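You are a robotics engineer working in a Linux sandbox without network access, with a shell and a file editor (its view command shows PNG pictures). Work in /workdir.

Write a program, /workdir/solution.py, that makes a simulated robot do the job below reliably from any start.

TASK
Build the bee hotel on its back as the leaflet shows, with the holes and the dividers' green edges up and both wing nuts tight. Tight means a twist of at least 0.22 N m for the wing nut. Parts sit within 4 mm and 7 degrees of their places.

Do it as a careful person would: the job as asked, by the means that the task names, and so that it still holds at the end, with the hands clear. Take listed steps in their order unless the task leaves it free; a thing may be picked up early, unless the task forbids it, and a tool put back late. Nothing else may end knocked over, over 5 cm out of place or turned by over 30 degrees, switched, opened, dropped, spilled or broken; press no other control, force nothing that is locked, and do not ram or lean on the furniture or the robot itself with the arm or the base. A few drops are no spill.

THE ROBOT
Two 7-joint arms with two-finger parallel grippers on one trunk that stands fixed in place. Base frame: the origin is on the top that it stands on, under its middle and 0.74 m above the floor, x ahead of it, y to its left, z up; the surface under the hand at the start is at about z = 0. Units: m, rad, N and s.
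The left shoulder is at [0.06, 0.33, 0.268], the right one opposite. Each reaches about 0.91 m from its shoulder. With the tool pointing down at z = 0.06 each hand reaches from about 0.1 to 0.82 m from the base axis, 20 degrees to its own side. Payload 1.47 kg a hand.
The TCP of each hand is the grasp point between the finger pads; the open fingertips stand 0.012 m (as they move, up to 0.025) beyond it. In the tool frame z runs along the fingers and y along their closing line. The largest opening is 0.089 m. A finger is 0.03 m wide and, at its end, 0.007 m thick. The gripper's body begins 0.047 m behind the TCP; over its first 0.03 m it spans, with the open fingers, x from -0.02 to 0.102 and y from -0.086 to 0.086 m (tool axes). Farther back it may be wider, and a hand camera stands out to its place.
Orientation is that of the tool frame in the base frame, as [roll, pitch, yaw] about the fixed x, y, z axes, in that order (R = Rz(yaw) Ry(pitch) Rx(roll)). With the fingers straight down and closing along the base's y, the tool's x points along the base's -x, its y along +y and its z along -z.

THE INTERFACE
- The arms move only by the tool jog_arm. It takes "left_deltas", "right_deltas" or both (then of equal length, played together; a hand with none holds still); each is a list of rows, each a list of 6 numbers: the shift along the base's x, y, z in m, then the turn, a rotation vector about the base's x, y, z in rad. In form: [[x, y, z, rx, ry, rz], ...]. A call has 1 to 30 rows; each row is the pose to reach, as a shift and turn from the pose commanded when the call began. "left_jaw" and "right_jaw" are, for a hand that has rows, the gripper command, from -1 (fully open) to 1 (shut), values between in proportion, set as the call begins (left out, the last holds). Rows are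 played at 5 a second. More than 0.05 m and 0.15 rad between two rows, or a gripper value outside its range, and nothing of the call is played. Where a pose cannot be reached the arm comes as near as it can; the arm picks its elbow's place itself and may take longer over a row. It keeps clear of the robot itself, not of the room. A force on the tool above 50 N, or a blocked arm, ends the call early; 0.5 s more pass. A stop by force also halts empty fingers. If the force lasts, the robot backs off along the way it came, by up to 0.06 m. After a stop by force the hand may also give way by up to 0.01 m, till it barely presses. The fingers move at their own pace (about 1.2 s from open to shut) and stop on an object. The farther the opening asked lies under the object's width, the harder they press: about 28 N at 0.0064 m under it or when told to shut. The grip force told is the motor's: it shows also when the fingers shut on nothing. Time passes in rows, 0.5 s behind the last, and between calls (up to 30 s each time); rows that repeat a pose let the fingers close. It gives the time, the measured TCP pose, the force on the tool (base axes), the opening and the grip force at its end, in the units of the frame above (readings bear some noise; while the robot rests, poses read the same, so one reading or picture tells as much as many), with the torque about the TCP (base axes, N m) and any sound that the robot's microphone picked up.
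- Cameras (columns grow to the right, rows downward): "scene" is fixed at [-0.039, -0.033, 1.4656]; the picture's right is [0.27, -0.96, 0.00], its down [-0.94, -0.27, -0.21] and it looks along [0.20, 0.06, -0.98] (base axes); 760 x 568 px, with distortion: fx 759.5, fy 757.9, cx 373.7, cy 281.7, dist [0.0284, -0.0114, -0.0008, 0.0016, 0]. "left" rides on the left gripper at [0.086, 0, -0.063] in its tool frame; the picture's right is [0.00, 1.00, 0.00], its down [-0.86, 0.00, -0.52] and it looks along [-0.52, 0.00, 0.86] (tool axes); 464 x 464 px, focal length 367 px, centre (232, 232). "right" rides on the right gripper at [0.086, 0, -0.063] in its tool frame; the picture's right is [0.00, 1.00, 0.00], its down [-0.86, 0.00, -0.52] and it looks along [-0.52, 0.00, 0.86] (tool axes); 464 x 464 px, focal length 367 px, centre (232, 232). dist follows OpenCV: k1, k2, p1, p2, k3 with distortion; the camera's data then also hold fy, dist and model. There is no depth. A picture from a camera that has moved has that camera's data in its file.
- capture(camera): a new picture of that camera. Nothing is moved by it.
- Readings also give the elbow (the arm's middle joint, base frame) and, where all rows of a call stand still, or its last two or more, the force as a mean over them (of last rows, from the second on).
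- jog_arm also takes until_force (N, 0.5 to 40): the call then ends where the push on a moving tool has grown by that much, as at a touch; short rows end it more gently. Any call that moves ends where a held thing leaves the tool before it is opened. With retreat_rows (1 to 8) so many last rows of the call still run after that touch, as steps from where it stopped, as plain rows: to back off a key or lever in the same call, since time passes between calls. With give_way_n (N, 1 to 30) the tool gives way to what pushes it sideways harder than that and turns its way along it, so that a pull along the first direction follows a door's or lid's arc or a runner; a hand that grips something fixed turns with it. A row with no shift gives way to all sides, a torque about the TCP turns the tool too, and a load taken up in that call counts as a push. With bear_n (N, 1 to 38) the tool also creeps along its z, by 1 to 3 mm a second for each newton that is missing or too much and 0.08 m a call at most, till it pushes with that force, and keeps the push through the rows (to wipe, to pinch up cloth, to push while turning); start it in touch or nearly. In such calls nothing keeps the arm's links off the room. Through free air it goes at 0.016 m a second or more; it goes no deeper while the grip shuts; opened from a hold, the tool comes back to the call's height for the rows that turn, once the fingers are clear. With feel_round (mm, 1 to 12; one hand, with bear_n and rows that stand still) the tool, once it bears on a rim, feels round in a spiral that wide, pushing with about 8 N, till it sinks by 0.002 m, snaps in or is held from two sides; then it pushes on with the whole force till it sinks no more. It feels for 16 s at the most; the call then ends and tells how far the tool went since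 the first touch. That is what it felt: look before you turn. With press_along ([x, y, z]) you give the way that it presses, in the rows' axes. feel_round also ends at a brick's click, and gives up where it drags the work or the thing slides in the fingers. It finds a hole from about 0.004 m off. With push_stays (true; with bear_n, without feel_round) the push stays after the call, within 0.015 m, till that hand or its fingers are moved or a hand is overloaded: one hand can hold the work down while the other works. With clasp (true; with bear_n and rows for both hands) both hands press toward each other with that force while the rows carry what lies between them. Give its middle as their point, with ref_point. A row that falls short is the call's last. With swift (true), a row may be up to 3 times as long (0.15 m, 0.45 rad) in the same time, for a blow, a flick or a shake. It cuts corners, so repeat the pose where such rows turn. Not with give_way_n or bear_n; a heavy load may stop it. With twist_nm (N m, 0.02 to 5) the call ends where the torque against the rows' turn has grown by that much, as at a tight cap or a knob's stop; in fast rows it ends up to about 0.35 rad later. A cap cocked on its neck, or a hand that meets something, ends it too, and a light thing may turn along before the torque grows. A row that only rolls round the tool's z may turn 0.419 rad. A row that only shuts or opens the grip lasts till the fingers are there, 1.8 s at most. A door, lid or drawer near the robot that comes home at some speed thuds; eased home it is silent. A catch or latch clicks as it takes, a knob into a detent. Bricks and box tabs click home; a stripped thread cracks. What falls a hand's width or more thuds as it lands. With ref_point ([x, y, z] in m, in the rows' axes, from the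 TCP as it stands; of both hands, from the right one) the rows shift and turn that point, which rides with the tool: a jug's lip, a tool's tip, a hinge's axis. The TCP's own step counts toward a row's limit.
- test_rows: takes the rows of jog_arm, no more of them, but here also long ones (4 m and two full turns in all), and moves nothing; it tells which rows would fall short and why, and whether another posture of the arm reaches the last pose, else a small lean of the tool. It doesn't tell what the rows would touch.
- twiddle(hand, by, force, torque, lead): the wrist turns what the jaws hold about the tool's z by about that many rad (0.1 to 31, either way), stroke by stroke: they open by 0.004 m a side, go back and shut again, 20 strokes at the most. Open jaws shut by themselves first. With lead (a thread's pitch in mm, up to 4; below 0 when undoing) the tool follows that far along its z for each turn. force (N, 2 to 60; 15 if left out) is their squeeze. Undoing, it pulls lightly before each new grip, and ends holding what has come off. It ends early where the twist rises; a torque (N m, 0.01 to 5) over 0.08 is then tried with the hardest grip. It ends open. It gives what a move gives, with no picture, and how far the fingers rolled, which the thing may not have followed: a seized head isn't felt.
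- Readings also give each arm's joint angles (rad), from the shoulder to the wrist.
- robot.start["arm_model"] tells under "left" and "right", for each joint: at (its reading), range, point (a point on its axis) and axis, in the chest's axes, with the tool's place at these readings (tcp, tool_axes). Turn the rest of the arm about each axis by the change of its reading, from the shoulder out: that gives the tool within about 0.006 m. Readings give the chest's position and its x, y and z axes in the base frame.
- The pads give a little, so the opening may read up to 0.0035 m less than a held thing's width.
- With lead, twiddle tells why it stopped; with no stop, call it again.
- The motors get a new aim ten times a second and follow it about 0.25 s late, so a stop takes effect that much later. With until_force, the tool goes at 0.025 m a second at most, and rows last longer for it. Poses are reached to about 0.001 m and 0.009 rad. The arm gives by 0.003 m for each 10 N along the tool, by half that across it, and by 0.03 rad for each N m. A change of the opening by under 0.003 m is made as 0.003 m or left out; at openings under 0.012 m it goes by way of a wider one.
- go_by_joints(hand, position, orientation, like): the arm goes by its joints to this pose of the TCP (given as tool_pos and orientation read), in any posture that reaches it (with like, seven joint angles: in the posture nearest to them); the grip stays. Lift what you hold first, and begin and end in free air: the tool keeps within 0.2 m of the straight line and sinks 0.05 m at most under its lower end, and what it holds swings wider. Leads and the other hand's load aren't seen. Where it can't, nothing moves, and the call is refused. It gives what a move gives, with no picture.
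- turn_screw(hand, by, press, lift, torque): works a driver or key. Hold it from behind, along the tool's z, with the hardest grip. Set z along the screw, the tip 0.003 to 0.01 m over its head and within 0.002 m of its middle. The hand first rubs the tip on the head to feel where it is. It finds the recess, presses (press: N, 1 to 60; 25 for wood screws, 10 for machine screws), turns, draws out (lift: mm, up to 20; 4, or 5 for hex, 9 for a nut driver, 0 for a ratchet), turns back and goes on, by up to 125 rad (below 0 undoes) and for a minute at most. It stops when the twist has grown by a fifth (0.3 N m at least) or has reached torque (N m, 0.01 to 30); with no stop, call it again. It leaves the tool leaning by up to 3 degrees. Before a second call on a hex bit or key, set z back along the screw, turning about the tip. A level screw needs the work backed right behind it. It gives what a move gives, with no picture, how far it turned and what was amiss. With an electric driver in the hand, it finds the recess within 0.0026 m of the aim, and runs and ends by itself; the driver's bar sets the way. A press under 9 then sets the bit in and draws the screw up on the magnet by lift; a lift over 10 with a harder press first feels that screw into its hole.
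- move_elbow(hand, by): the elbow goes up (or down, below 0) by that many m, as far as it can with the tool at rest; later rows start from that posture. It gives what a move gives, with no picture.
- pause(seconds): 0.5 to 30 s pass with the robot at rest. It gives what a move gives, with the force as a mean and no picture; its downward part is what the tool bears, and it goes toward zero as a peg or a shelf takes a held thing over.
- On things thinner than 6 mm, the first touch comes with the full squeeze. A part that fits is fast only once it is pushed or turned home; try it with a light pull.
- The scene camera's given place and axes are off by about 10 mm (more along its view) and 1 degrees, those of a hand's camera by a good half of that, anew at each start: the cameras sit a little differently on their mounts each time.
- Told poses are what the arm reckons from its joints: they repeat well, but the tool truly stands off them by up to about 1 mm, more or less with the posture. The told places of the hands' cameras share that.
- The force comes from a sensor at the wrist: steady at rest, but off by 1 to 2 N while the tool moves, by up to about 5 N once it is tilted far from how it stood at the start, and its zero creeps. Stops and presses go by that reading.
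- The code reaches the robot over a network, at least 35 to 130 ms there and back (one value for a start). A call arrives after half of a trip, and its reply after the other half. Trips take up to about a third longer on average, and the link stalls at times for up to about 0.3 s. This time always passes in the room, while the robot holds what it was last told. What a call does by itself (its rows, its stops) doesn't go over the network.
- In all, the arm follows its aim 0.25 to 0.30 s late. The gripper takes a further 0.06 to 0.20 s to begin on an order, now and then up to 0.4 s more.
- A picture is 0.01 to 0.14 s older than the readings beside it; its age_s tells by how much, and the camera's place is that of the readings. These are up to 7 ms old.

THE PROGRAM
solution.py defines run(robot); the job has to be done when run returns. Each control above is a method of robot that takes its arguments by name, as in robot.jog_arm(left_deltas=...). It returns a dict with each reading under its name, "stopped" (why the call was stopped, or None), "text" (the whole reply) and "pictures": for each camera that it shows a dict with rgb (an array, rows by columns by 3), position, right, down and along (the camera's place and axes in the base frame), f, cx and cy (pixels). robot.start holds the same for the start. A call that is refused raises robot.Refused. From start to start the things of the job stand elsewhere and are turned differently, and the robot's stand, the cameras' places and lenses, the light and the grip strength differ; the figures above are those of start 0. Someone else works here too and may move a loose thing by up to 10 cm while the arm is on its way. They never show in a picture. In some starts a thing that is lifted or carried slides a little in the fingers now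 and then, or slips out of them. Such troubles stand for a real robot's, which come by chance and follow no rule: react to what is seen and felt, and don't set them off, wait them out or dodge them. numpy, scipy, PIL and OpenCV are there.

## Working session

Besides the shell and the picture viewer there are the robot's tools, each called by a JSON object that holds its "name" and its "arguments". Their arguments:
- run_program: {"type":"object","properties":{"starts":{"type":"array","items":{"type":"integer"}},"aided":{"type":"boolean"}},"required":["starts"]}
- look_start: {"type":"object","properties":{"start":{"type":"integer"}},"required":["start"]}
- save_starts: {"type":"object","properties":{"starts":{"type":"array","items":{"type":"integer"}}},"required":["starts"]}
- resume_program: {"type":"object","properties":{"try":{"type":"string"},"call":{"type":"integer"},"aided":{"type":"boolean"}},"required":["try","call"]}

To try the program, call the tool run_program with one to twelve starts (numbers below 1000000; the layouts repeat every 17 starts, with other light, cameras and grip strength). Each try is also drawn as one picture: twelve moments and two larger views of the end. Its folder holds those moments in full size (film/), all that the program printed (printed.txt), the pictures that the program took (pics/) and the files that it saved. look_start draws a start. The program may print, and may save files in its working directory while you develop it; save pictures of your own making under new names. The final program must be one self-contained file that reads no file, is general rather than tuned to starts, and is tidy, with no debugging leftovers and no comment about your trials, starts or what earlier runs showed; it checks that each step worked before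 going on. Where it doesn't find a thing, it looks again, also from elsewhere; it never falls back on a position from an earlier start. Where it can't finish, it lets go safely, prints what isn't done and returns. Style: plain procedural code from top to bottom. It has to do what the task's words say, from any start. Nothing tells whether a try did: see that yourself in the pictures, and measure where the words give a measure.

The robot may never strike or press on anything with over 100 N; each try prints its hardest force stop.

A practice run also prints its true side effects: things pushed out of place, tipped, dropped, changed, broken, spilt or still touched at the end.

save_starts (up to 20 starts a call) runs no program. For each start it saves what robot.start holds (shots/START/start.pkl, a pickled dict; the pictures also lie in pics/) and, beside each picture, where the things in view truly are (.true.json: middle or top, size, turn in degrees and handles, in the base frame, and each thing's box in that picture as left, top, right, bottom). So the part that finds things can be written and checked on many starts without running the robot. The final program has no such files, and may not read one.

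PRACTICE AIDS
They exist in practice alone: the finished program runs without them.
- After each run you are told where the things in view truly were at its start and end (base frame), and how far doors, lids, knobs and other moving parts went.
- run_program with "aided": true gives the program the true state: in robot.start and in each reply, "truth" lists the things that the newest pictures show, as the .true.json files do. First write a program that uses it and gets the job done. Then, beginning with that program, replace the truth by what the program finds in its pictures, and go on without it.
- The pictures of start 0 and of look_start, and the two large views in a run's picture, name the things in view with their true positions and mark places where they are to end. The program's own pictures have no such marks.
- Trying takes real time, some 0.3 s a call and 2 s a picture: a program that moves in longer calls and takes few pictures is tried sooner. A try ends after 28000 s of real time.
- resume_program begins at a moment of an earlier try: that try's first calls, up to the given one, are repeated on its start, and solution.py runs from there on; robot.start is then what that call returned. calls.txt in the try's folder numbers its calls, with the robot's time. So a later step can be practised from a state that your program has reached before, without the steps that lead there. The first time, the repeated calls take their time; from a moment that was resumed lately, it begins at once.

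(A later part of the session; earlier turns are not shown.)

{"name": "run_program", "arguments": {"starts": [56,64,65,66,67,68,69,70,71,72,73,74], "aided": true}}

```text
start 56: the program ran to its end; ended at 1310 s after 832 calls; force stops 0; side effects: none; picture: runs/042_start56/film.png
truly, at the start (base frame, m): hotel case middle [0.278, 0.126, 0.053], turned -171.0 degrees; long divider middle [0.318, 0.35, 0.039], turned -90.0 degrees; short divider middle [0.242, 0.35, 0.039], turned -90.0 degrees; short divider middle [0.28, 0.35, 0.039], turned -90.0 degrees; drilled block middle [0.317, -0.059, 0.033], turned -163.0 degrees; drilled block middle [0.123, -0.099, 0.033], turned 147.0 degrees; drilled log middle [0.49, 0.109, 0.033], turned 173.0 degrees; drilled log middle [0.316, -0.265, 0.033], turned -174.0 degrees; cane bundle middle [0.437, -0.186, 0.033], turned 48.0 degrees; cane bundle middle [0.469, -0.033, 0.033], turned 85.0 degrees; mesh guard middle [0.56, 0.465, 0.01], turned -148.0 degrees; wing nut middle [0.405, -0.3, 0.008], turned -80.0 degrees; wing nut middle [0.233, -0.361, 0.008], turned 43.0 degrees; leaflet middle [0.671, 0.108, 0.133], turned -92.0 degrees
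truly, at the end (base frame, m): hotel case middle [0.277, 0.127, 0.053], turned -172.0 degrees; long divider middle [0.273, 0.158, 0.041], turned -172.0 degrees; short divider middle [0.301, 0.162, 0.041], turned 98.0 degrees; short divider middle [0.245, 0.153, 0.041], turned 98.0 degrees; drilled block middle [0.215, 0.178, 0.041], turned -171.0 degrees; drilled block middle [0.331, 0.137, 0.041], turned 98.0 degrees; drilled log middle [0.221, 0.121, 0.041], turned -107.0 degrees; drilled log middle [0.324, 0.193, 0.041], turned -172.0 degrees; cane bundle middle [0.269, 0.184, 0.041], turned 69.0 degrees; cane bundle middle [0.276, 0.131, 0.041], turned 74.0 degrees; mesh guard middle [0.274, 0.158, 0.086], turned -172.0 degrees; wing nut middle [0.376, 0.173, 0.106], turned -137.0 degrees; wing nut middle [0.17, 0.143, 0.106], turned 100.0 degrees

start 64: the program ran to its end; ended at 961 s after 605 calls; force stops 0; side effects: none; picture: runs/042_start64/film.png
truly, at the start (base frame, m): hotel case middle [0.351, 0.059, 0.053], turned -89.0 degrees; long divider middle [0.318, 0.3, 0.039], turned -90.0 degrees; short divider middle [0.242, 0.3, 0.039], turned -90.0 degrees; short divider middle [0.28, 0.3, 0.039], turned -90.0 degrees; drilled block middle [0.407, -0.156, 0.033], turned -99.0 degrees; drilled block middle [0.49, -0.137, 0.033], turned 160.0 degrees; drilled log middle [0.346, -0.31, 0.033], turned 121.0 degrees; drilled log middle [0.12, -0.162, 0.033], turned -58.0 degrees; cane bundle middle [0.264, -0.38, 0.033], turned -38.0 degrees; cane bundle middle [0.326, -0.133, 0.033], turned 174.0 degrees; mesh guard middle [0.571, 0.414, 0.01], turned 33.0 degrees; wing nut middle [0.43, -0.264, 0.008], turned 44.0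 degrees; wing nut middle [0.16, -0.023, 0.008], turned 41.0 degrees; leaflet middle [0.654, 0.0, 0.133], turned -85.0 degrees
truly, at the end (base frame, m): hotel case middle [0.349, 0.06, 0.053], turned -90.0 degrees; long divider middle [0.318, 0.06, 0.041], turned -90.0 degrees; short divider middle [0.318, 0.031, 0.041], turned 0.0 degrees; short divider middle [0.318, 0.088, 0.041], turned 0.0 degrees; drilled block middle [0.345, 0.117, 0.041], turned -90.0 degrees; drilled block middle [0.29, 0.004, 0.041], turned -180.0 degrees; drilled log middle [0.289, 0.116, 0.041], turned -145.0 degrees; drilled log middle [0.348, 0.003, 0.041], turned -32.0 degrees; cane bundle middle [0.291, 0.061, 0.041], turned 26.0 degrees; cane bundle middle [0.346, 0.06, 0.041], turned 155.0 degrees; mesh guard middle [0.318, 0.059, 0.086], turned -90.0 degrees; wing nut middle [0.317, 0.164, 0.106], turned -46.0 degrees; wing nut middle [0.319, -0.044, 0.106], turned 123.0 degrees

start 65: the program ran to its end; ended at 878 s after 547 calls; force stops 0; side effects: none; picture: runs/042_start65/film.png
truly, at the start (base frame, m): hotel case middle [0.383, -0.103, 0.053], turned 75.0 degrees; long divider middle [0.318, 0.2, 0.039], turned -90.0 degrees; short divider middle [0.242, 0.2, 0.039], turned -90.0 degrees; short divider middle [0.28, 0.2, 0.039], turned -90.0 degrees; drilled block middle [0.132, -0.129, 0.033], turned -65.0 degrees; drilled block middle [0.322, -0.291, 0.033], turned -153.0 degrees; drilled log middle [0.269, -0.43, 0.033], turned 175.0 degrees; drilled log middle [0.495, -0.374, 0.033], turned 44.0 degrees; cane bundle middle [0.195, -0.225, 0.033], turned 99.0 degrees; cane bundle middle [0.514, -0.475, 0.033], turned 70.0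 degrees; mesh guard middle [0.433, 0.22, 0.01], turned -82.0 degrees; wing nut middle [0.336, -0.377, 0.008], turned 132.0 degrees; wing nut middle [0.381, -0.48, 0.008], turned -58.0 degrees; leaflet middle [0.664, -0.078, 0.133], turned -94.0 degrees
truly, at the end (base frame, m): hotel case middle [0.383, -0.102, 0.053], turned 75.0 degrees; long divider middle [0.414, -0.111, 0.041], turned -105.0 degrees; short divider middle [0.421, -0.084, 0.041], turned 165.0 degrees; short divider middle [0.407, -0.137, 0.041], turned -15.0 degrees; drilled block middle [0.455, -0.064, 0.041], turned -104.0 degrees; drilled block middle [0.374, -0.156, 0.041], turned 165.0 degrees; drilled log middle [0.402, -0.049, 0.041], turned -100.0 degrees; drilled log middle [0.427, -0.173, 0.041], turned 69.0 degrees; cane bundle middle [0.441, -0.117, 0.041], turned 68.0 degrees; cane bundle middle [0.387, -0.105, 0.041], turned 135.0 degrees; mesh guard middle [0.414, -0.111, 0.086], turned -105.0 degrees; wing nut middle [0.441, -0.01, 0.106], turned -28.0 degrees; wing nut middle [0.386, -0.211, 0.106], turned 138.0 degrees

start 66: the program ran to its end; ended at 1013 s after 628 calls; force stops 0; side effects: none; picture: runs/042_start66/film.png
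truly, at the start (base frame, m): hotel case middle [0.312, 0.042, 0.053], turned -176.0 degrees; long divider middle [0.268, 0.3, 0.039], turned -90.0 degrees; short divider middle [0.192, 0.3, 0.039], turned -90.0 degrees; short divider middle [0.23, 0.3, 0.039], turned -90.0 degrees; drilled block middle [0.228, -0.353, 0.033], turned 57.0 degrees; drilled block middle [0.344, -0.155, 0.033], turned -79.0 degrees; drilled log middle [0.419, -0.106, 0.033], turned 90.0 degrees; drilled log middle [0.136, -0.16, 0.033], turned 180.0 degrees; cane bundle middle [0.407, -0.302, 0.033], turned -172.0 degrees; cane bundle middle [0.314, -0.275, 0.033], turned 9.0 degrees; mesh guard middle [0.396, 0.321, 0.01], turned 95.0 degrees; wing nut middle [0.263, -0.181, 0.008], turned -51.0 degrees; wing nut middle [0.11, 0.087, 0.008], turned 160.0 degrees; leaflet middle [0.609, 0.143, 0.133], turned -92.0 degrees
truly, at the end (base frame, m): hotel case middle [0.312, 0.043, 0.053], turned -177.0 degrees; long divider middle [0.311, 0.074, 0.041], turned -177.0 degrees; short divider middle [0.283, 0.073, 0.041], turned 92.0 degrees; short divider middle [0.339, 0.075, 0.041], turned 92.0 degrees; drilled block middle [0.367, 0.048, 0.041], turned 92.0 degrees; drilled block middle [0.254, 0.098, 0.041], turned 3.0 degrees; drilled log middle [0.365, 0.105, 0.041], turned 57.0 degrees; drilled log middle [0.256, 0.044, 0.041], turned 117.0 degrees; cane bundle middle [0.312, 0.046, 0.041], turned -118.0 degrees; cane bundle middle [0.309, 0.103, 0.041], turned 63.0 degrees; mesh guard middle [0.311, 0.074, 0.086], turned -178.0 degrees; wing nut middle [0.415, 0.079, 0.106], turned -112.0 degrees; wing nut middle [0.207, 0.069, 0.106], turned 41.0 degrees

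start 67: the program ran to its end; ended at 883 s after 569 calls; force stops 0; side effects: none; picture: runs/042_start67/film.png
truly, at the start (base frame, m): hotel case middle [0.225, -0.045, 0.053], turned -58.0 degrees; long divider middle [0.318, 0.25, 0.039], turned -90.0 degrees; short divider middle [0.242, 0.25, 0.039], turned -90.0 degrees; short divider middle [0.28, 0.25, 0.039], turned -90.0 degrees; drilled block middle [0.439, -0.009, 0.033], turned -56.0 degrees; drilled block middle [0.171, -0.263, 0.033], turned 50.0 degrees; drilled log middle [0.472, -0.179, 0.033], turned 104.0 degrees; drilled log middle [0.488, -0.312, 0.033], turned 91.0 degrees; cane bundle middle [0.393, -0.388, 0.033], turned 171.0 degrees; cane bundle middle [0.388, -0.245, 0.033], turned 49.0 degrees; mesh guard middle [0.563, 0.295, 0.01], turned 2.0 degrees; wing nut middle [0.461, -0.074, 0.008], turned -19.0 degrees; wing nut middle [0.288, -0.296, 0.008], turned 64.0 degrees; leaflet middle [0.656, -0.043, 0.133], turned -90.0 degrees
truly, at the end (base frame, m): hotel case middle [0.223, -0.045, 0.053], turned -58.0 degrees; short divider middle [0.181, -0.038, 0.041], turned 32.0 degrees; short divider middle [0.211, -0.085, 0.041], turned -148.0 degrees; drilled block middle [0.202, -0.122, 0.041], turned -58.0 degrees; drilled block middle [0.19, -0.001, 0.041], turned 122.0 degrees; drilled log middle [0.251, -0.095, 0.041], turned 55.0 degrees; drilled log middle [0.143, -0.029, 0.041], turned -178.0 degrees; cane bundle middle [0.22, -0.047, 0.041], turned -118.0 degrees; cane bundle middle [0.171, -0.077, 0.041], turned 69.0 degrees; mesh guard middle [0.197, -0.062, 0.086], turned -58.0 degrees; wing nut middle [0.251, -0.15, 0.106], turned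 124.0 degrees; wing nut middle [0.141, 0.027, 0.106], turned -65.0 degrees

start 68: the program ran to its end; ended at 399 s after 254 calls; force stops 0; side effects: none; picture: runs/042_start68/film.png
truly, at the start (base frame, m): hotel case middle [0.408, 0.051, 0.053], turned -87.0 degrees; long divider middle [0.318, 0.35, 0.039], turned -90.0 degrees; short divider middle [0.242, 0.35, 0.039], turned -90.0 degrees; short divider middle [0.28, 0.35, 0.039], turned -90.0 degrees; drilled block middle [0.203, 0.121, 0.033], turned 138.0 degrees; drilled block middle [0.512, -0.115, 0.033], turned -31.0 degrees; drilled log middle [0.254, -0.283, 0.033], turned -4.0 degrees; drilled log middle [0.364, -0.208, 0.033], turned -82.0 degrees; cane bundle middle [0.272, -0.195, 0.033], turned 85.0 degrees; cane bundle middle [0.147, -0.131, 0.033], turned -136.0 degrees; mesh guard middle [0.45, 0.432, 0.01], turned 97.0 degrees; wing nut middle [0.217, -0.047, 0.008], turned -136.0 degrees; wing nut middle [0.312, -0.359, 0.008], turned 93.0 degrees; leaflet middle [0.659, 0.16, 0.133], turned -88.0 degrees
truly, at the end (base frame, m): hotel case middle [0.409, 0.051, 0.053], turned -87.0 degrees; long divider middle [0.378, 0.05, 0.041], turned -87.0 degrees; short divider middle [0.274, 0.325, 0.038], turned -90.0 degrees; drilled block middle [0.203, 0.121, 0.033], turned 138.0 degrees; drilled block middle [0.512, -0.115, 0.033], turned -31.0 degrees; drilled log middle [0.254, -0.283, 0.033], turned -4.0 degrees; drilled log middle [0.364, -0.208, 0.033], turned -82.0 degrees; cane bundle middle [0.272, -0.195, 0.033], turned 85.0 degrees; cane bundle middle [0.147, -0.131, 0.033], turned -136.0 degrees; mesh guard middle [0.45, 0.432, 0.01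], turned 97.0 degrees; wing nut middle [0.217, -0.047, 0.008], turned -136.0 degrees; wing nut middle [0.312, -0.359, 0.008], turned 93.0 degrees; leaflet middle [0.659, 0.16, 0.133], turned -88.0 degrees
Not finished: the grip on the short divider is not as it should be. Still to be fitted: short divider, block, block, log, log, cane bundle, cane bundle, guard, wing nut, wing nut.

start 69: the program ran to its end; ended at 895 s after 558 calls; force stops 0; side effects: none; picture: runs/042_start69/film.png
truly, at the start (base frame, m): hotel case middle [0.353, 0.007, 0.053], turned -101.0 degrees; long divider middle [0.268, 0.3, 0.039], turned -90.0 degrees; short divider middle [0.192, 0.3, 0.039], turned -90.0 degrees; short divider middle [0.23, 0.3, 0.039], turned -90.0 degrees; drilled block middle [0.294, -0.214, 0.033], turned 20.0 degrees; drilled block middle [0.171, 0.084, 0.033], turned 130.0 degrees; drilled log middle [0.173, -0.223, 0.033], turned 126.0 degrees; cane bundle middle [0.412, -0.383, 0.033], turned 145.0 degrees; cane bundle middle [0.374, -0.248, 0.033], turned -110.0 degrees; mesh guard middle [0.497, 0.399, 0.01], turned -63.0 degrees; wing nut middle [0.076, 0.191, 0.008], turned -145.0 degrees; wing nut middle [0.164, 0.018, 0.008], turned -158.0 degrees; leaflet middle [0.593, 0.01, 0.133], turned -92.0 degrees
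truly, at the end (base frame, m): hotel case middle [0.353, 0.005, 0.053], turned -101.0 degrees; long divider middle [0.322, 0.011, 0.041], turned -101.0 degrees; short divider middle [0.317, -0.016, 0.041], turned 169.0 degrees; short divider middle [0.328, 0.039, 0.041], turned 169.0 degrees; drilled block middle [0.284, -0.038, 0.041], turned -11.0 degrees; drilled block middle [0.361, 0.061, 0.041], turned 77.0 degrees; drilled log middle [0.338, -0.047, 0.041], turned 87.0 degrees; drilled log middle [0.304, 0.071, 0.041], turned 23.0 degrees; cane bundle middle [0.349, 0.005, 0.041], turned -167.0 degrees; cane bundle middle [0.295, 0.015, 0.041], turned -48.0 degrees; mesh guard middle [0.323, 0.011, 0.086], turned -101.0 degrees; wing nut middle [0.303, -0.091, 0.106], turned 143.0 degrees; wing nut middle [0.342, 0.113, 0.106], turned -101.0 degrees

start 70: the program ran to its end; ended at 1170 s after 725 calls; force stops 0; side effects: none; picture: runs/042_start70/film.png
truly, at the start (base frame, m): hotel case middle [0.361, -0.081, 0.053], turned -92.0 degrees; long divider middle [0.318, 0.15, 0.039], turned -90.0 degrees; short divider middle [0.242, 0.15, 0.039], turned -90.0 degrees; short divider middle [0.28, 0.15, 0.039], turned -90.0 degrees; drilled block middle [0.389, -0.519, 0.033], turned -117.0 degrees; drilled block middle [0.14, -0.427, 0.033], turned -59.0 degrees; drilled log middle [0.157, -0.05, 0.033], turned 64.0 degrees; drilled log middle [0.408, -0.37, 0.033], turned -149.0 degrees; cane bundle middle [0.2, -0.212, 0.033], turned 39.0 degrees; cane bundle middle [0.386, -0.263, 0.033], turned -154.0 degrees; mesh guard middle [0.434, 0.265, 0.01], turned -87.0 degrees; wing nut middle [0.268, -0.251, 0.008],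 turned -88.0 degrees; wing nut middle [0.268, -0.346, 0.008], turned -96.0 degrees; leaflet middle [0.646, -0.059, 0.133], turned -89.0 degrees
truly, at the end (base frame, m): hotel case middle [0.362, -0.079, 0.053], turned -94.0 degrees; long divider middle [0.331, -0.077, 0.041], turned -94.0 degrees; short divider middle [0.33, -0.105, 0.041], turned 176.0 degrees; short divider middle [0.333, -0.049, 0.041], turned -4.0 degrees; drilled block middle [0.298, -0.129, 0.041], turned -4.0 degrees; drilled block middle [0.364, -0.023, 0.041], turned 86.0 degrees; drilled log middle [0.306, -0.02, 0.041], turned 26.0 degrees; drilled log middle [0.355, -0.136, 0.041], turned -90.0 degrees; cane bundle middle [0.359, -0.079, 0.041], turned 90.0 degrees; cane bundle middle [0.303, -0.076, 0.041], turned -159.0 degrees; mesh guard middle [0.331, -0.077, 0.086], turned -94.0 degrees; wing nut middle [0.338, 0.027, 0.106], turned 172.0 degrees; wing nut middle [0.324, -0.18, 0.106], turned 26.0 degrees

start 71: the program ran to its end; ended at 910 s after 567 calls; force stops 0; side effects: none; picture: runs/042_start71/film.png
truly, at the start (base frame, m): hotel case middle [0.4, 0.068, 0.053], turned -82.0 degrees; long divider middle [0.318, 0.35, 0.039], turned -90.0 degrees; short divider middle [0.242, 0.35, 0.039], turned -90.0 degrees; short divider middle [0.28, 0.35, 0.039], turned -90.0 degrees; drilled block middle [0.236, 0.206, 0.033], turned 67.0 degrees; drilled block middle [0.135, -0.197, 0.033], turned 11.0 degrees; drilled log middle [0.238, 0.017, 0.033], turned 19.0 degrees; drilled log middle [0.477, -0.185, 0.033], turned -131.0 degrees; cane bundle middle [0.274, -0.23, 0.033], turned -175.0 degrees; cane bundle middle [0.544, -0.325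, 0.033], turned -70.0 degrees; mesh guard middle [0.434, 0.517, 0.01], turned 94.0 degrees; wing nut middle [0.382, -0.34, 0.008], turned -129.0 degrees; leaflet middle [0.655, 0.2, 0.133], turned -88.0 degrees
truly, at the end (base frame, m): hotel case middle [0.399, 0.069, 0.053], turned -83.0 degrees; short divider middle [0.365, 0.092, 0.041], turned -173.0 degrees; short divider middle [0.372, 0.038, 0.041], turned -173.0 degrees; drilled block middle [0.348, 0.006, 0.041], turned 8.0 degrees; drilled block middle [0.389, 0.122, 0.041], turned -173.0 degrees; drilled log middle [0.402, 0.013, 0.041], turned 32.0 degrees; drilled log middle [0.333, 0.117, 0.041], turned -78.0 degrees; cane bundle middle [0.341, 0.061, 0.041], turned -148.0 degrees; cane bundle middle [0.397, 0.068, 0.041], turned -17.0 degrees; mesh guard middle [0.369, 0.064, 0.086], turned -83.0 degrees; wing nut middle [0.356, 0.168, 0.106], turned -108.0 degrees; wing nut middle [0.382, -0.038, 0.106], turned 147.0 degrees

start 72: the program ran to its end; ended at 910 s after 555 calls; force stops 0; side effects: none; picture: runs/042_start72/film.png
truly, at the start (base frame, m): hotel case middle [0.387, 0.114, 0.053], turned 158.0 degrees; long divider middle [0.318, 0.35, 0.039], turned -90.0 degrees; short divider middle [0.242, 0.35, 0.039], turned -90.0 degrees; short divider middle [0.28, 0.35, 0.039], turned -90.0 degrees; drilled block middle [0.231, -0.113, 0.033], turned 54.0 degrees; drilled block middle [0.457, -0.075, 0.033], turned -140.0 degrees; drilled log middle [0.407, -0.195, 0.033], turned 75.0 degrees; drilled log middle [0.169, -0.295, 0.033], turned -24.0 degrees; cane bundle middle [0.389, -0.369, 0.033], turned -137.0 degrees; cane bundle middle [0.498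, -0.281, 0.033], turned 142.0 degrees; mesh guard middle [0.496, 0.403, 0.01], turned -98.0 degrees; wing nut middle [0.259, -0.269, 0.008], turned 48.0 degrees; wing nut middle [0.158, 0.037, 0.008], turned -101.0 degrees; leaflet middle [0.648, 0.052, 0.133], turned -90.0 degrees
truly, at the end (base frame, m): hotel case middle [0.386, 0.115, 0.053], turned 157.0 degrees; long divider middle [0.398, 0.145, 0.041], turned 157.0 degrees; short divider middle [0.372, 0.155, 0.041], turned 67.0 degrees; short divider middle [0.423, 0.134, 0.041], turned 67.0 degrees; drilled block middle [0.438, 0.097, 0.041], turned 69.0 degrees; drilled block middle [0.357, 0.191, 0.041], turned -111.0 degrees; drilled log middle [0.462, 0.149, 0.041], turned 103.0 degrees; drilled log middle [0.334, 0.142, 0.041], turned -80.0 degrees; cane bundle middle [0.387, 0.118, 0.041], turned -89.0 degrees; cane bundle middle [0.408, 0.169, 0.041], turned -149.0 degrees; mesh guard middle [0.399, 0.145, 0.086], turned 157.0 degrees; wing nut middle [0.494, 0.104, 0.106], turned 161.0 degrees; wing nut middle [0.302, 0.184, 0.106], turned 35.0 degrees

start 73: the program ran to its end; ended at 895 s after 581 calls; force stops 0; side effects: none; picture: runs/042_start73/film.png
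truly, at the start (base frame, m): hotel case middle [0.278, 0.126, 0.053], turned -171.0 degrees; long divider middle [0.318, 0.35, 0.039], turned -90.0 degrees; short divider middle [0.242, 0.35, 0.039], turned -90.0 degrees; short divider middle [0.28, 0.35, 0.039], turned -90.0 degrees; drilled block middle [0.317, -0.059, 0.033], turned -163.0 degrees; drilled block middle [0.123, -0.099, 0.033], turned 147.0 degrees; drilled log middle [0.49, 0.11, 0.033], turned 173.0 degrees; drilled log middle [0.316, -0.265, 0.033], turned -174.0 degrees; cane bundle middle [0.437, -0.186, 0.033], turned 48.0 degrees; cane bundle middle [0.469, -0.033, 0.033], turned 85.0 degrees; mesh guard middle [0.56, 0.465, 0.01], turned -148.0 degrees; wing nut middle [0.405, -0.3, 0.008], turned -80.0 degrees; wing nut middle [0.233, -0.361, 0.008], turned 43.0 degrees; leaflet middle [0.671, 0.108, 0.133], turned -92.0 degrees
truly, at the end (base frame, m): hotel case middle [0.278, 0.126, 0.053], turned -171.0 degrees; long divider middle [0.273, 0.156, 0.041], turned -172.0 degrees; short divider middle [0.245, 0.152, 0.041], turned -82.0 degrees; short divider middle [0.301, 0.16, 0.041], turned -82.0 degrees; drilled block middle [0.332, 0.136, 0.041], turned -173.0 degrees; drilled block middle [0.215, 0.176, 0.041], turned 98.0 degrees; drilled log middle [0.222, 0.12, 0.041], turned -106.0 degrees; drilled log middle [0.325, 0.193, 0.041], turned -172.0 degrees; cane bundle middle [0.276, 0.127, 0.041], turned 75.0 degrees; cane bundle middle [0.27, 0.183, 0.041], turned 123.0 degrees; mesh guard middle [0.273, 0.156, 0.086], turned -172.0 degrees; wing nut middle [0.376, 0.172, 0.106], turned 41.0 degrees; wing nut middle [0.17, 0.141, 0.106], turned 101.0 degrees

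start 74: the program ran to its end; ended at 937 s after 571 calls; force stops 0; side effects: none; picture: runs/042_start74/film.png
truly, at the start (base frame, m): hotel case middle [0.22, 0.06, 0.053], turned -13.0 degrees; long divider middle [0.318, 0.35, 0.039], turned -90.0 degrees; short divider middle [0.242, 0.35, 0.039], turned -90.0 degrees; short divider middle [0.28, 0.35, 0.039], turned -90.0 degrees; drilled block middle [0.367, -0.219, 0.033], turned 164.0 degrees; drilled block middle [0.435, -0.058, 0.033], turned 151.0 degrees; drilled log middle [0.252, -0.152, 0.033], turned 152.0 degrees; drilled log middle [0.407, -0.346, 0.033], turned 68.0 degrees; cane bundle middle [0.341, -0.128, 0.033], turned 39.0 degrees; cane bundle middle [0.23, -0.271, 0.033], turned -102.0 degrees; mesh guard middle [0.572, 0.469, 0.01], turned -158.0 degrees; wing nut middle [0.515, -0.225, 0.008], turned -119.0 degrees; leaflet middle [0.656, 0.134, 0.133], turned -91.0 degrees
truly, at the end (base frame, m): hotel case middle [0.22, 0.059, 0.053], turned -13.0 degrees; long divider middle [0.212, 0.028, 0.041], turned -13.0 degrees; short divider middle [0.186, 0.035, 0.041], turned 77.0 degrees; short divider middle [0.24, 0.022, 0.041], turned 77.0 degrees; drilled block middle [0.165, 0.068, 0.041], turned 167.0 degrees; drilled block middle [0.261, -0.011, 0.041], turned 77.0 degrees; drilled log middle [0.274, 0.042, 0.041], turned 163.0 degrees; cane bundle middle [0.206, 0.001, 0.041], turned 47.0 degrees; cane bundle middle [0.22, 0.054, 0.041], turned -77.0 degrees; mesh guard middle [0.212, 0.028, 0.086], turned 167.0 degrees; wing nut middle [0.314, 0.005, 0.106], turned -130.0 degrees
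```

```bash
cd /workdir/dev; python3 sum.py 042 | grep -v "not recog\|straighten\|no route\|NOTE set down\|left the tool" | cut -c1-150
```

```text
== 042_start56
   short divide | 94 154s TROUBLE the short divider has slipped out of the fingers
   short divide | 135 224s near 0.032 0.494 [0.8693 1.0714] 0.0108 TRUE [-8.4 -0. 4. ] yaw -0.3 tilt 17
   short divide | 137 227s near 0 0.3396 [ 0.6104 -0.1216] -0.0013 TRUE [-8.5 -0.7 4. ] yaw -0.3 tilt 17
   short divide | 137 227s TROUBLE the short divider is not between the fingers
   short divide | 148 246s TROUBLE the short divider is not where it was
   short divide | 157 257s TROUBLE the short divider is not where it was
   short divide | 166 269s TROUBLE the short divider is not where it was
   short divide | 178 284s near 0.032 0.4232 [3.2826 0.3976] 0.0009 TRUE [-9. -7.2 4. ] yaw -0.2 tilt 17
   short divide | 180 287s near 0 0.203 [-3.0047 -0.8945] -0.0181 TRUE [-9.9 -4.2 4. ] yaw 0.9 tilt 17
   short divide | 180 287s TROUBLE the short divider is not between the fingers
   short divide | 195 310s near 0.032 0.4822 [0.9769 0.2947] -0.0007 TRUE [-8.2 -0.2 4. ] yaw -0.2 tilt 17
   short divide | 197 313s near 0 0.3366 [ 1.0643 -0.2031] 0.0006 TRUE [-8.4 -1.2 4. ] yaw -0.3 tilt 17
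   short divide | 197 313s TROUBLE the short divider is not between the fingers
   short divide | 211 335s near 0.032 0.4841 [1.7949 0.5261] 0.0 TRUE [-9.1 -0.3 4. ] yaw -0.3 tilt 17
   short divide | 213 338s near 0 0.4387 [-1.1862 -0.995 ] -0.005 TRUE [-10.1 0.9 4. ] yaw -0.0 tilt 17
   short divide | 220 350s in hand 0.9853 [-2. 0.1 -0. ] [ 0. -0. 0.1] width 0.0059 TRUE [-0.2 -3.1 5.7] yaw -0.2 tilt 5
   short divide | 222 353s in hand 0.9848 [0.1 0. 0. ] [-0. -0. 0.] width 0.0059 TRUE [-0.1 -2.5 5.2] yaw -0.2 tilt 6
   short divide | 224 357s down: short by 57.2914 force [-0.5 0.7 0.9]
   short divide | 232 365s in hand 0.9831 [ 0.1 -0.1 0. ] [-0. -0. -0.1] width 0.0059 TRUE [ 0.7 -1.8 5.7] yaw -0.1 tilt 6
   short divide | 234 367s in hand 0.9979 [0. 0.1 0. ] [-0. -0. 0.1] width 0.0059 TRUE [-0.2 -2.2 5.3] yaw -0.1 tilt 6
   short divide | 236 372s down: short by 57.3905 force [0. 0.7 1.2]
   short divide | 244 380s in hand 0.9742 [-0. -0. 0.] [ 0. 0. -0.] width 0.0059 TRUE [-0.2 -2.1 5.6] yaw -0.3 tilt 6
   short divide | 246 382s in hand 0.9943 [ 0.1 -0. 0. ] [-0. 0. -0.] width 0.0059 TRUE [ 0.4 -2.5 5.4] yaw 0.3 tilt 6
   short divide | 248 386s down: short by 56.7871 force [-0.4 0.3 0.1]
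   short divide | 253 393s TROUBLE the short divider does not go into its place
   short divide | 282 445s down: short by 6.1961 force [ 0.2 0.7 -0.5]
   short divide | 292 463s NOTE pressed 2.0414
   short divide | 296 473s NOTE pressed 2.0414
   block right  | 309 490s TROUBLE the block has slipped out of the fingers
   cane bundle  | 416 638s TROUBLE the cane bundle has slipped out of the fingers
   lying cane b | 462 705s near 0 0.7231 [-1.5664 1.2126] -0.0335 TRUE [0.7 2.4 0.5] yaw -88.3 tilt 90
   cane bundle  | 488 751s TROUBLE the cane bundle has slipped out of the fingers
   cane bundle  | 526 816s near 0.032 1.0 [ 0.2115 -0.1626] 0.0005 TRUE [0.4 2.9 2.5] yaw 0.5 tilt 173
   cane bundle  | 528 819s near 0 1.0 [-0.177 -0.086] -0.0008 TRUE [0.3 3.1 2.5] yaw 0.5 tilt 173
   failed tests 1 ; last: 829 1303s checkpoint 12
== 042_start64
   short divide | 102 169s in hand 1.0 [1.1 0.1 0. ] [-0. 0. 0.1] width 0.006 TRUE [-0.2 0.2 -2.9] yaw 0.3 tilt 3
   short divide | 104 171s in hand 1.0 [ 0. -0.1 -0. ] [-0. -0. -0.1] width 0.006 TRUE [ 1. 0.2 -2.9] yaw -0.1 tilt 3
   short divide | 106 175s fell short [ 0.0346 -0.0001 -0.0558] [-0.0051 0.0026 -0.0006] [-0.213, -1.965, 1.356, 2.796, 1.419, 1.47, 0.159]
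   short divide | 106 175s down: short by 64.1884 force [0.1 0. 0. ]
   short divide | 112 182s in hand 1.0 [-0. -0. -0.] [ 0. -0. -0.1] width 0.006 TRUE [ 0.4 0.7 -3.5] yaw 0.5 tilt 3
   short divide | 114 185s in hand 1.0 [-0. 0. -0.] [0. 0. 0.1] width 0.006 TRUE [-0. 0.7 -2.8] yaw 0.4 tilt 3
   short divide | 116 191s down: short by 29.4882 force [-0.5 0.2 -2.5]
   short divide | 126 209s NOTE pressed 2.3414
   short divide | 130 219s NOTE pressed 1.7414
   block right  | 166 275s near 0.032 0.2024 [2.08 2.7905] -0.0934 TRUE [-66.1 -55.2 0.5] yaw 6.7 tilt 0
   block right  | 166 275s TROUBLE the block is not between the fingers
   standing nut | 509 797s TROUBLE the hand has no room to turn the wing nut
   failed tests 8 ; last: 602 956s checkpoint 12
== 042_start65
   failed tests 1 ; last: 544 872s checkpoint 12
== 042_start66
   short divide | 104 176s in hand 1.0 [-1.1 -0.1 0. ] [-0. 0. -0.] width 0.0059 TRUE [-0.2 -0.4 -3.8] yaw -0.3 tilt 2
   short divide | 106 179s in hand 1.0 [-0.1 0. 0. ] [-0. 0. -0.] width 0.0059 TRUE [-1. -1.3 -3.1] yaw -0.3 tilt 2
   short divide | 108 186s down: short by 3.8884 force [0.9 2.2 3. ]
   short divide | 118 203s NOTE pressed 2.0414
   short divide | 122 214s NOTE pressed 2.0414
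   block right  | 183 309s TROUBLE the block has slipped out of the fingers
   block right  | 204 335s in hand 0.9312 [ 0.1 -0. 4.1] [ 0. -0. 0.] width 0.0471 TRUE [ 0.2 -0.8 -0.2] yaw 0.1 tilt 0
   log right co | 240 386s near 0.032 0.0566 [-2.7019 -3.6472] -0.0267 TRUE [88.4 27.2 0.5] yaw 3.7 tilt 0
   log right co | 240 386s TROUBLE the log is not between the fingers
   cane bundle  | 283 445s in hand 0.7072 [-0.4 -0.1 9.2] [0. 0. 0.3] width 0.0471 TRUE [-0. -1.2 -0.2] yaw 0.4 tilt 1
   guard left c | 330 516s in hand 0.6404 [0.3 0. 1. ] [0. 0. 0.1] width 0.0201 TRUE [ 0. 0.7 -2.9] yaw 0.3 tilt 3
   guard left c | 332 519s in hand 0.6344 [ 0. -0. -0.] [ 0. 0. -0.] width 0.0201 TRUE [ 0.5 0.3 -3.1] yaw 0.3 tilt 3
   standing nut | 492 797s in hand 0.5344 [-4.6 -0.2 0. ] [0. 0. 0.5] width 0.0372 TRUE [4.3 1.9 3.9] yaw 0.1 tilt 0
   standing nut | 494 799s in hand 0.5548 [-0. -0. 0.] [-0. -0. -0.3] width 0.0372 TRUE [4.2 2.7 4.2] yaw 0.3 tilt 0
   standing nut | 496 800s in hand 0.5454 [0. 0. 0.] [0. 0. 0.1] width 0.0372 TRUE [3.9 2.4 4.3] yaw 0.5 tilt 1
   standing nut | 498 802s in hand 0.5963 [0. 0.1 0. ] [-0. -0. 0.2] width 0.0372 TRUE [4.4 2.4 3.9] yaw 0.7 tilt 0
   standing nut | 510 822s in hand 0.5739 [ 1.2 -0.1 0. ] [-0. 0. -0.2] width 0.0372 TRUE [2.9 1.7 2.7] yaw 0.6 tilt 0
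   standing nut | 512 824s in hand 0.6044 [-0. 0. -0.] [ 0. 0. -0.2] width 0.0372 TRUE [3. 2.2 3.1] yaw -0.1 tilt 0
   standing nut | 514 825s in hand 0.5994 [ 0.1 0.1 -0. ] [ 0. -0. 0.5] width 0.0372 TRUE [3. 2.2 3.2] yaw 0.9 tilt 0
   standing nut | 516 826s in hand 0.5884 [ 0. -0. -0.] [ 0. 0. -0.] width 0.0372 TRUE [2.7 1.5 3.1] yaw 0.9 tilt 0
   standing nut | 528 847s in hand 0.8218 [1.2 0. 0. ] [-0. 0. -0.4] width 0.0372 TRUE [2.6 0.6 1.7] yaw 0.6 tilt 1
   standing nut | 530 849s in hand 0.7871 [ 0. -0. 0.] [0. 0. 0.1] width 0.0372 TRUE [2. 1.4 2.6] yaw 0.2 tilt 1
   standing nut | 532 850s in hand 0.774 [-0. -0. -0.] [-0. -0. -0.] width 0.0372 TRUE [1.9 1.2 2.3] yaw 0.2 tilt 1
   standing nut | 534 852s in hand 0.8304 [0. 0. 0.] [-0. -0. 0.1] width 0.0372 TRUE [2.3 1.3 2.2] yaw 0.8 tilt 1
   failed tests 0 ; last: 625 1005s checkpoint 12
== 042_start67
   standing nut | 467 724s in hand 0.9062 [ 1.4 -0. 0. ] [-0. -0. -0.8] width 0.0376 TRUE [-1.2 2.3 -0.7] yaw -0.7 tilt 1
   standing nut | 473 728s in hand 0.9062 [ 0. -0. 0.] [-0. -0. 0.1] width 0.0376 TRUE [-1.4 2.3 -1.4] yaw -0.6 tilt 1
   standing nut | 475 729s in hand 0.9062 [-0. 0. 0.] [ 0. -0. 0.] width 0.0376 TRUE [-1.6 2.3 -1.4] yaw -1.1 tilt 1
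   standing nut | 566 875s case 0.8613 [-3.0029 -0.887 ] 0.3999 TRUE [0.1 1.2 0.5] yaw 0.1 tilt 0
   failed tests 6 ; last: 566 875s checkpoint 12
== 042_start68
   short divide | 100 165s TROUBLE the short divider has slipped out of the fingers
   short divide | 113 184s TROUBLE the fingers met something on their way to the short divider
   short divide | 124 199s near 0.032 0.7323 [-0.6789 -0.1623] 0.0009 TRUE [ 9.2 -0.4 -1. ] yaw -0.1 tilt 16
   short divide | 125 202s TROUBLE the fingers met something on their way to the short divider
   short divide | 135 216s near 0.032 0.8788 [-0.3183 0.2733] -0.0004 TRUE [3.3 0.6 0. ] yaw 0.0 tilt 6
   short divide | 137 220s near 0 0.8088 [-0.1095 -0.0256] -0.0004 TRUE [3.3 0.7 0. ] yaw 0.1 tilt 6
   short divide | 145 231s in hand 0.7195 [2. 0.3 0. ] [0. 0. 0.6] width 0.0059 TRUE [ 1.7 0.2 -4.2] yaw -0.7 tilt 4
   short divide | 147 233s in hand 0.7614 [ 0.2 -0.7 0. ] [-0. 0. -1.5] width 0.0059 TRUE [ 1.5 -0.8 -4.1] yaw 0.8 tilt 4
   short divide | 149 238s down: short by 41.3885 force [-1.9 0.5 -3.3]
   short divide | 153 242s sits short divider 0.5059 [-0.6005 0.0178] -0.9052 TRUE [ 1.7 -1.5 37. ] yaw 1.1 tilt 4
   short divide | 158 252s NOTE pressed 33.2414
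   short divide | 162 262s NOTE pressed 1.7414
   short divide | 166 272s NOTE pressed 1.7414
   short divide | 174 283s near 0.032 0.8765 [0.9244 0.0345] 0.0006 TRUE [ 9.3 -1. -1. ] yaw 0.0 tilt 16
   short divide | 176 286s near 0 0.5775 [-0.1026 -0.0762] 0.0002 TRUE [ 9.2 -0.9 -1. ] yaw 0.0 tilt 16
   short divide | 179 289s TROUBLE the grip on the short divider is not as it should be
   short divide | 189 304s near 0.032 0.6899 [-0.5642 0.006 ] -0.0006 TRUE [ 9.1 -0.5 -1. ] yaw -0.0 tilt 16
   short divide | 191 308s near 0 0.5752 [-0.1541 0.2472] -0.0003 TRUE [ 9.4 -0.3 -1. ] yaw 0.0 tilt 16
   short divide | 193 310s TROUBLE the grip on the short divider is not as it should be
   short divide | 203 325s near 0.032 0.8119 [ 0.9089 -0.0534] -0.0023 TRUE [ 9.1 -0.8 -1. ] yaw 0.2 tilt 16
   short divide | 205 328s near 0 0.5832 [-0.377 0.1022] 0.0024 TRUE [ 9.2 -0.4 -1. ] yaw 0.0 tilt 16
   short divide | 208 331s TROUBLE the grip on the short divider is not as it should be
   short divide | 218 347s near 0.032 0.7292 [-0.6358 -0.0316] -0.0007 TRUE [ 9.3 -0. -1. ] yaw -0.0 tilt 16
   short divide | 220 350s near 0 0.6351 [-0.0229 -0.0318] -0.0005 TRUE [ 9.2 -0. -1. ] yaw 0.0 tilt 16
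   short divide | 222 352s TROUBLE the grip on the short divider is not as it should be
   short divide | 232 367s near 0.032 0.885 [ 0.544 -0.2939] -0.0005 TRUE [ 9. -0.5 -1. ] yaw 0.1 tilt 16
   short divide | 234 370s near 0 0.5812 [0.2256 0.3022] 0.0007 TRUE [ 9.3 -0.7 -1. ] yaw 0.0 tilt 16
   short divide | 237 373s TROUBLE the grip on the short divider is not as it should be
   short divide | 247 388s near 0.032 0.678 [-0.5895 0.1034] -0.0012 TRUE [ 9.2 -0.1 -1. ] yaw -0.0 tilt 16
   short divide | 249 391s near 0 0.6166 [-0.3577 -0.0043] -0.0006 TRUE [ 9.2 0.2 -1. ] yaw 0.0 tilt 16
   short divide | 251 394s TROUBLE the grip on the short divider is not as it should be
   failed tests 0 ; last: 251 394s checkpoint 2
== 042_start69
   log right co | 207 335s TROUBLE the log is not where it was
   failed tests 2 ; last: 555 889s checkpoint 12
== 042_start70
   short divide | 103 175s in hand 0.8971 [ 2.4 -0.1 0. ] [-0. 0. -0.1] width 0.0059 TRUE [ 1.6 -0.3 -3.3] yaw -0.4 tilt 5
   short divide | 103 175s TROUBLE the short divider has slid in the fingers
   guard left c | 303 488s near 0.032 0.3225 [-0.3323 -0.2444] -0.0506 TRUE [-10.7 -94.6 0. ] yaw -0.1 tilt 0
   guard left c | 303 488s TROUBLE the guard is not between the fingers
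   guard left c | 320 511s TROUBLE the guard has slipped out of the fingers
   standing nut | 379 601s TROUBLE the standing nut has slipped out of the fingers
   lying nut le | 405 641s TROUBLE the lying nut does not stand as it did
   standing nut | 428 679s TROUBLE the standing nut does not stand as it did
   standing nut | 462 741s in hand 0.9165 [-0.9 -0.2 0. ] [ 0. -0. -3.5] width 0.0374 TRUE [0.5 0.5 0.6] yaw -3.5 tilt 3
   standing nut | 589 955s TROUBLE the standing nut has slipped out of the fingers
   standing nut | 609 981s in hand 0.6902 [-1.2 -0.2 0. ] [ 0. 0. -5.7] width 0.0374 TRUE [0.3 0.2 1.1] yaw -5.8 tilt 4
   standing nut | 627 1006s in hand 0.626 [1.2 0. 0. ] [-0. -2.9 1.4] width 0.0374 TRUE [-0.5 -0.9 -1.2] yaw -3.7 tilt 4
   failed tests 0 ; last: 721 1161s checkpoint 12
== 042_start71
   short divide | 108 174s case 0.9014 [-0.1642 0.0765] -0.1015 TRUE [ 1.4 -2.3 0.5] yaw -0.7 tilt 0
   block right  | 143 234s near 0.032 0.1383 [2.9745 1.7076] -0.0194 TRUE [-48.8 -38.4 0.5] yaw 0.2 tilt 0
   block right  | 143 234s TROUBLE the block is not between the fingers
   block right  | 182 295s near 0.032 0.9861 [-0.3618 0.5841] 0.0006 TRUE [ 0. -2.9 0.5] yaw -0.5 tilt 0
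   block right  | 184 298s near 0 0.9722 [-0.088 0.9269] 0.0006 TRUE [ 0.3 -3.7 0.5] yaw -0.5 tilt 0
   block right  | 199 323s sits block 0.9861 [ 2.5665 -0.7674] -0.3021 TRUE [-0.9 -0.1 0.5] yaw -0.2 tilt 0
   failed tests 1 ; last: 564 903s checkpoint 12
== 042_start72
   log left cos | 217 353s in hand 0.7843 [-1.7 -0. 0.8] [ 0. -0. -0.2] width 0.0468 TRUE [0. 0. 0.5] yaw -0.2 tilt 0
   cane bundle  | 251 407s fell short [0.0002 0.0002 0.0475] [-0.0003 0.0002 0.0004] [3.063, -0.929, -1.607, 1.614, -0.929, 1.52, 0.843]
   failed tests 1 ; last: 552 904s checkpoint 12
== 042_start73
   standing nut | 340 495s TROUBLE the hand has no room to turn the wing nut
   standing nut | 461 704s near 0.032 0.0013 [-2.9306 -0.2007] 0.0756 TRUE [-25.9 -74.1 -0.5] yaw -6.7 tilt 0
   standing nut | 461 704s TROUBLE the standing nut is not between the fingers
   failed tests 8 ; last: 578 888s checkpoint 12
== 042_start74
   long divider | 76 126s in hand 0.4983 [-7.4 -1.2 0. ] [-0. 0. 1.2] width 0.0059 TRUE [ -8.6 0.8 -19.1] yaw -2.0 tilt 0
   long divider | 76 126s TROUBLE the long divider has slid in the fingers
   failed tests 0 ; last: 568 929s checkpoint 12
```

```bash
cd /workdir; awk '($1>=88 && $1<=137) || ($1>=168 && $1<=194)' runs/042_start68/log.txt | grep -v "checkpoint\|stop:" | cut -c1-150; cd dev; python3 tools.py 042_start68 3 0.9 105 109 121 171 174 176
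```

```text
91 154s pick short divider left cost 2.1766 at [0.2802 0.3504] lean 0.55 [-0.592, -1.356, 1.225, 2.735, 0.627, 1.405, 1.428]
92 154s      seen short divider 0.9469 0.9718 [0.2795 0.3509] 1.5732
92 154s      seen short divider 0.9283 0.9973 [0.2416 0.3509] 1.573
95 157s    near 0.032 0.9244 [ 0.0831 -0.1496] 0.0001 TRUE [ 0.4 -1.   0. ] yaw -0.1 tilt 0
97 161s    near 0 0.8254 [-0.0162  0.138 ] -0.0021 TRUE [ 0.5 -1.   0. ] yaw -0.0 tilt 0
99 163s    width 0.0059 force [-0.3 -0.2  0.1]
100 165s TROUBLE the short divider has slipped out of the fingers
106 173s      seen short divider 0.9694 0.9789 [0.2424 0.351 ] 1.572
106 173s      seen short divider 0.968 0.9637 [0.266  0.3245] 1.5742
108 178s pick short divider left cost 2.3452 at [0.2424 0.351 ] lean 0.55 [0.457, -1.438, -1.23, 2.691, -0.658, 1.576, -1.525]
109 178s      seen short divider 0.9443 0.9859 [0.2417 0.3501] 1.5698
112 181s    near 0.032 0.8937 [-0.175 -0.034] 0.0007 TRUE [0.3 0.1 0. ] yaw 0.0 tilt 0
113 184s TROUBLE the fingers met something on their way to the short divider
116 188s    NOTE straighten left False [0.557, -1.354, -1.047, 2.367, -0.476, 1.787, -1.562]
120 196s pick short divider left cost 2.5377 at [0.266  0.3245] lean 0.55 [-0.106, -0.719, 0.869, 2.747, 0.07, 1.218, 2.079]
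121 196s      seen short divider 0.9097 0.9035 [0.2646 0.3251] 1.5709
121 196s      seen short divider 0.8681 0.9995 [0.2416 0.3507] 1.5716
124 199s    near 0.032 0.7323 [-0.6789 -0.1623] 0.0009 TRUE [ 9.2 -0.4 -1. ] yaw -0.1 tilt 16
125 202s TROUBLE the fingers met something on their way to the short divider
131 213s pick short divider left cost 2.886 at [0.2416 0.3507] lean 0.55 [0.419, -1.363, -1.215, 2.704, -0.613, 1.529, -1.587]
132 213s      seen short divider 0.9076 0.9934 [0.235  0.3508] 1.5703
135 216s    near 0.032 0.8788 [-0.3183  0.2733] -0.0004 TRUE [3.3 0.6 0. ] yaw 0.0 tilt 6
137 220s    near 0 0.8088 [-0.1095 -0.0256] -0.0004 TRUE [3.3 0.7 0. ] yaw 0.1 tilt 6
170 279s pick short divider left cost 0.6318 at [0.2648 0.3244] lean 0.55 [0.04, -0.719, -0.796, 2.779, -0.024, 1.213, -2.093]
171 279s      seen short divider 0.9215 0.9025 [0.2648 0.3241] 1.5698
174 283s    near 0.032 0.8765 [0.9244 0.0345] 0.0006 TRUE [ 9.3 -1.  -1. ] yaw 0.0 tilt 16
176 286s    near 0 0.5775 [-0.1026 -0.0762] 0.0002 TRUE [ 9.2 -0.9 -1. ] yaw 0.0 tilt 16
179 289s    width 0.0092 force [ 9.3 -1.9  1.1]
179 289s TROUBLE the grip on the short divider is not as it should be
185 301s pick short divider left cost 0.6462 at [0.2647 0.325 ] lean 0.55 [-0.494, -1.279, 1.211, 2.709, 0.574, 1.429, 1.562]
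186 301s      seen short divider 0.9236 0.9281 [0.2649 0.326 ] 1.5716
189 304s    near 0.032 0.6899 [-0.5642  0.006 ] -0.0006 TRUE [ 9.1 -0.5 -1. ] yaw -0.0 tilt 16
191 308s    near 0 0.5752 [-0.1541  0.2472] -0.0003 TRUE [ 9.4 -0.3 -1. ] yaw 0.0 tilt 16
193 310s    width 0.0097 force [9.4 1.1 2. ]
193 310s TROUBLE the grip on the short divider is not as it should beTraceback (most recent call last):
  File "/workdir/dev/tools.py", line 74, in <module>
    show(sys.argv[1],sys.argv[4:],int(sys.argv[2]),float(sys.argv[3]))
    ~~~~^^^^^^^^^^^^^^^^^^^^^^^^^^^^^^^^^^^^^^^^^^^^^^^^^^^^^^^^^^^^^^
  File "/workdir/dev/tools.py", line 68, in show
    v=loads(run,n); items=[(KINDS[t['kind']]['shape'],t['pose']) for t in state['things'] if KINDS[t['kind']]['shape']]
  File "/workdir/dev/tools.py", line 62, in loads
    f=glob.glob(f'/workdir/runs/{run}*/v{int(n):03d}_*.pkl')[0]; d=pickle.load(open(f,'rb'))
      ~~~~~~~~~~~~~~~~~~~~~~~~~~~~~~~~~~~~~~~~~~~~~~~~~~~~~~^^^
IndexError: list index out of range
```

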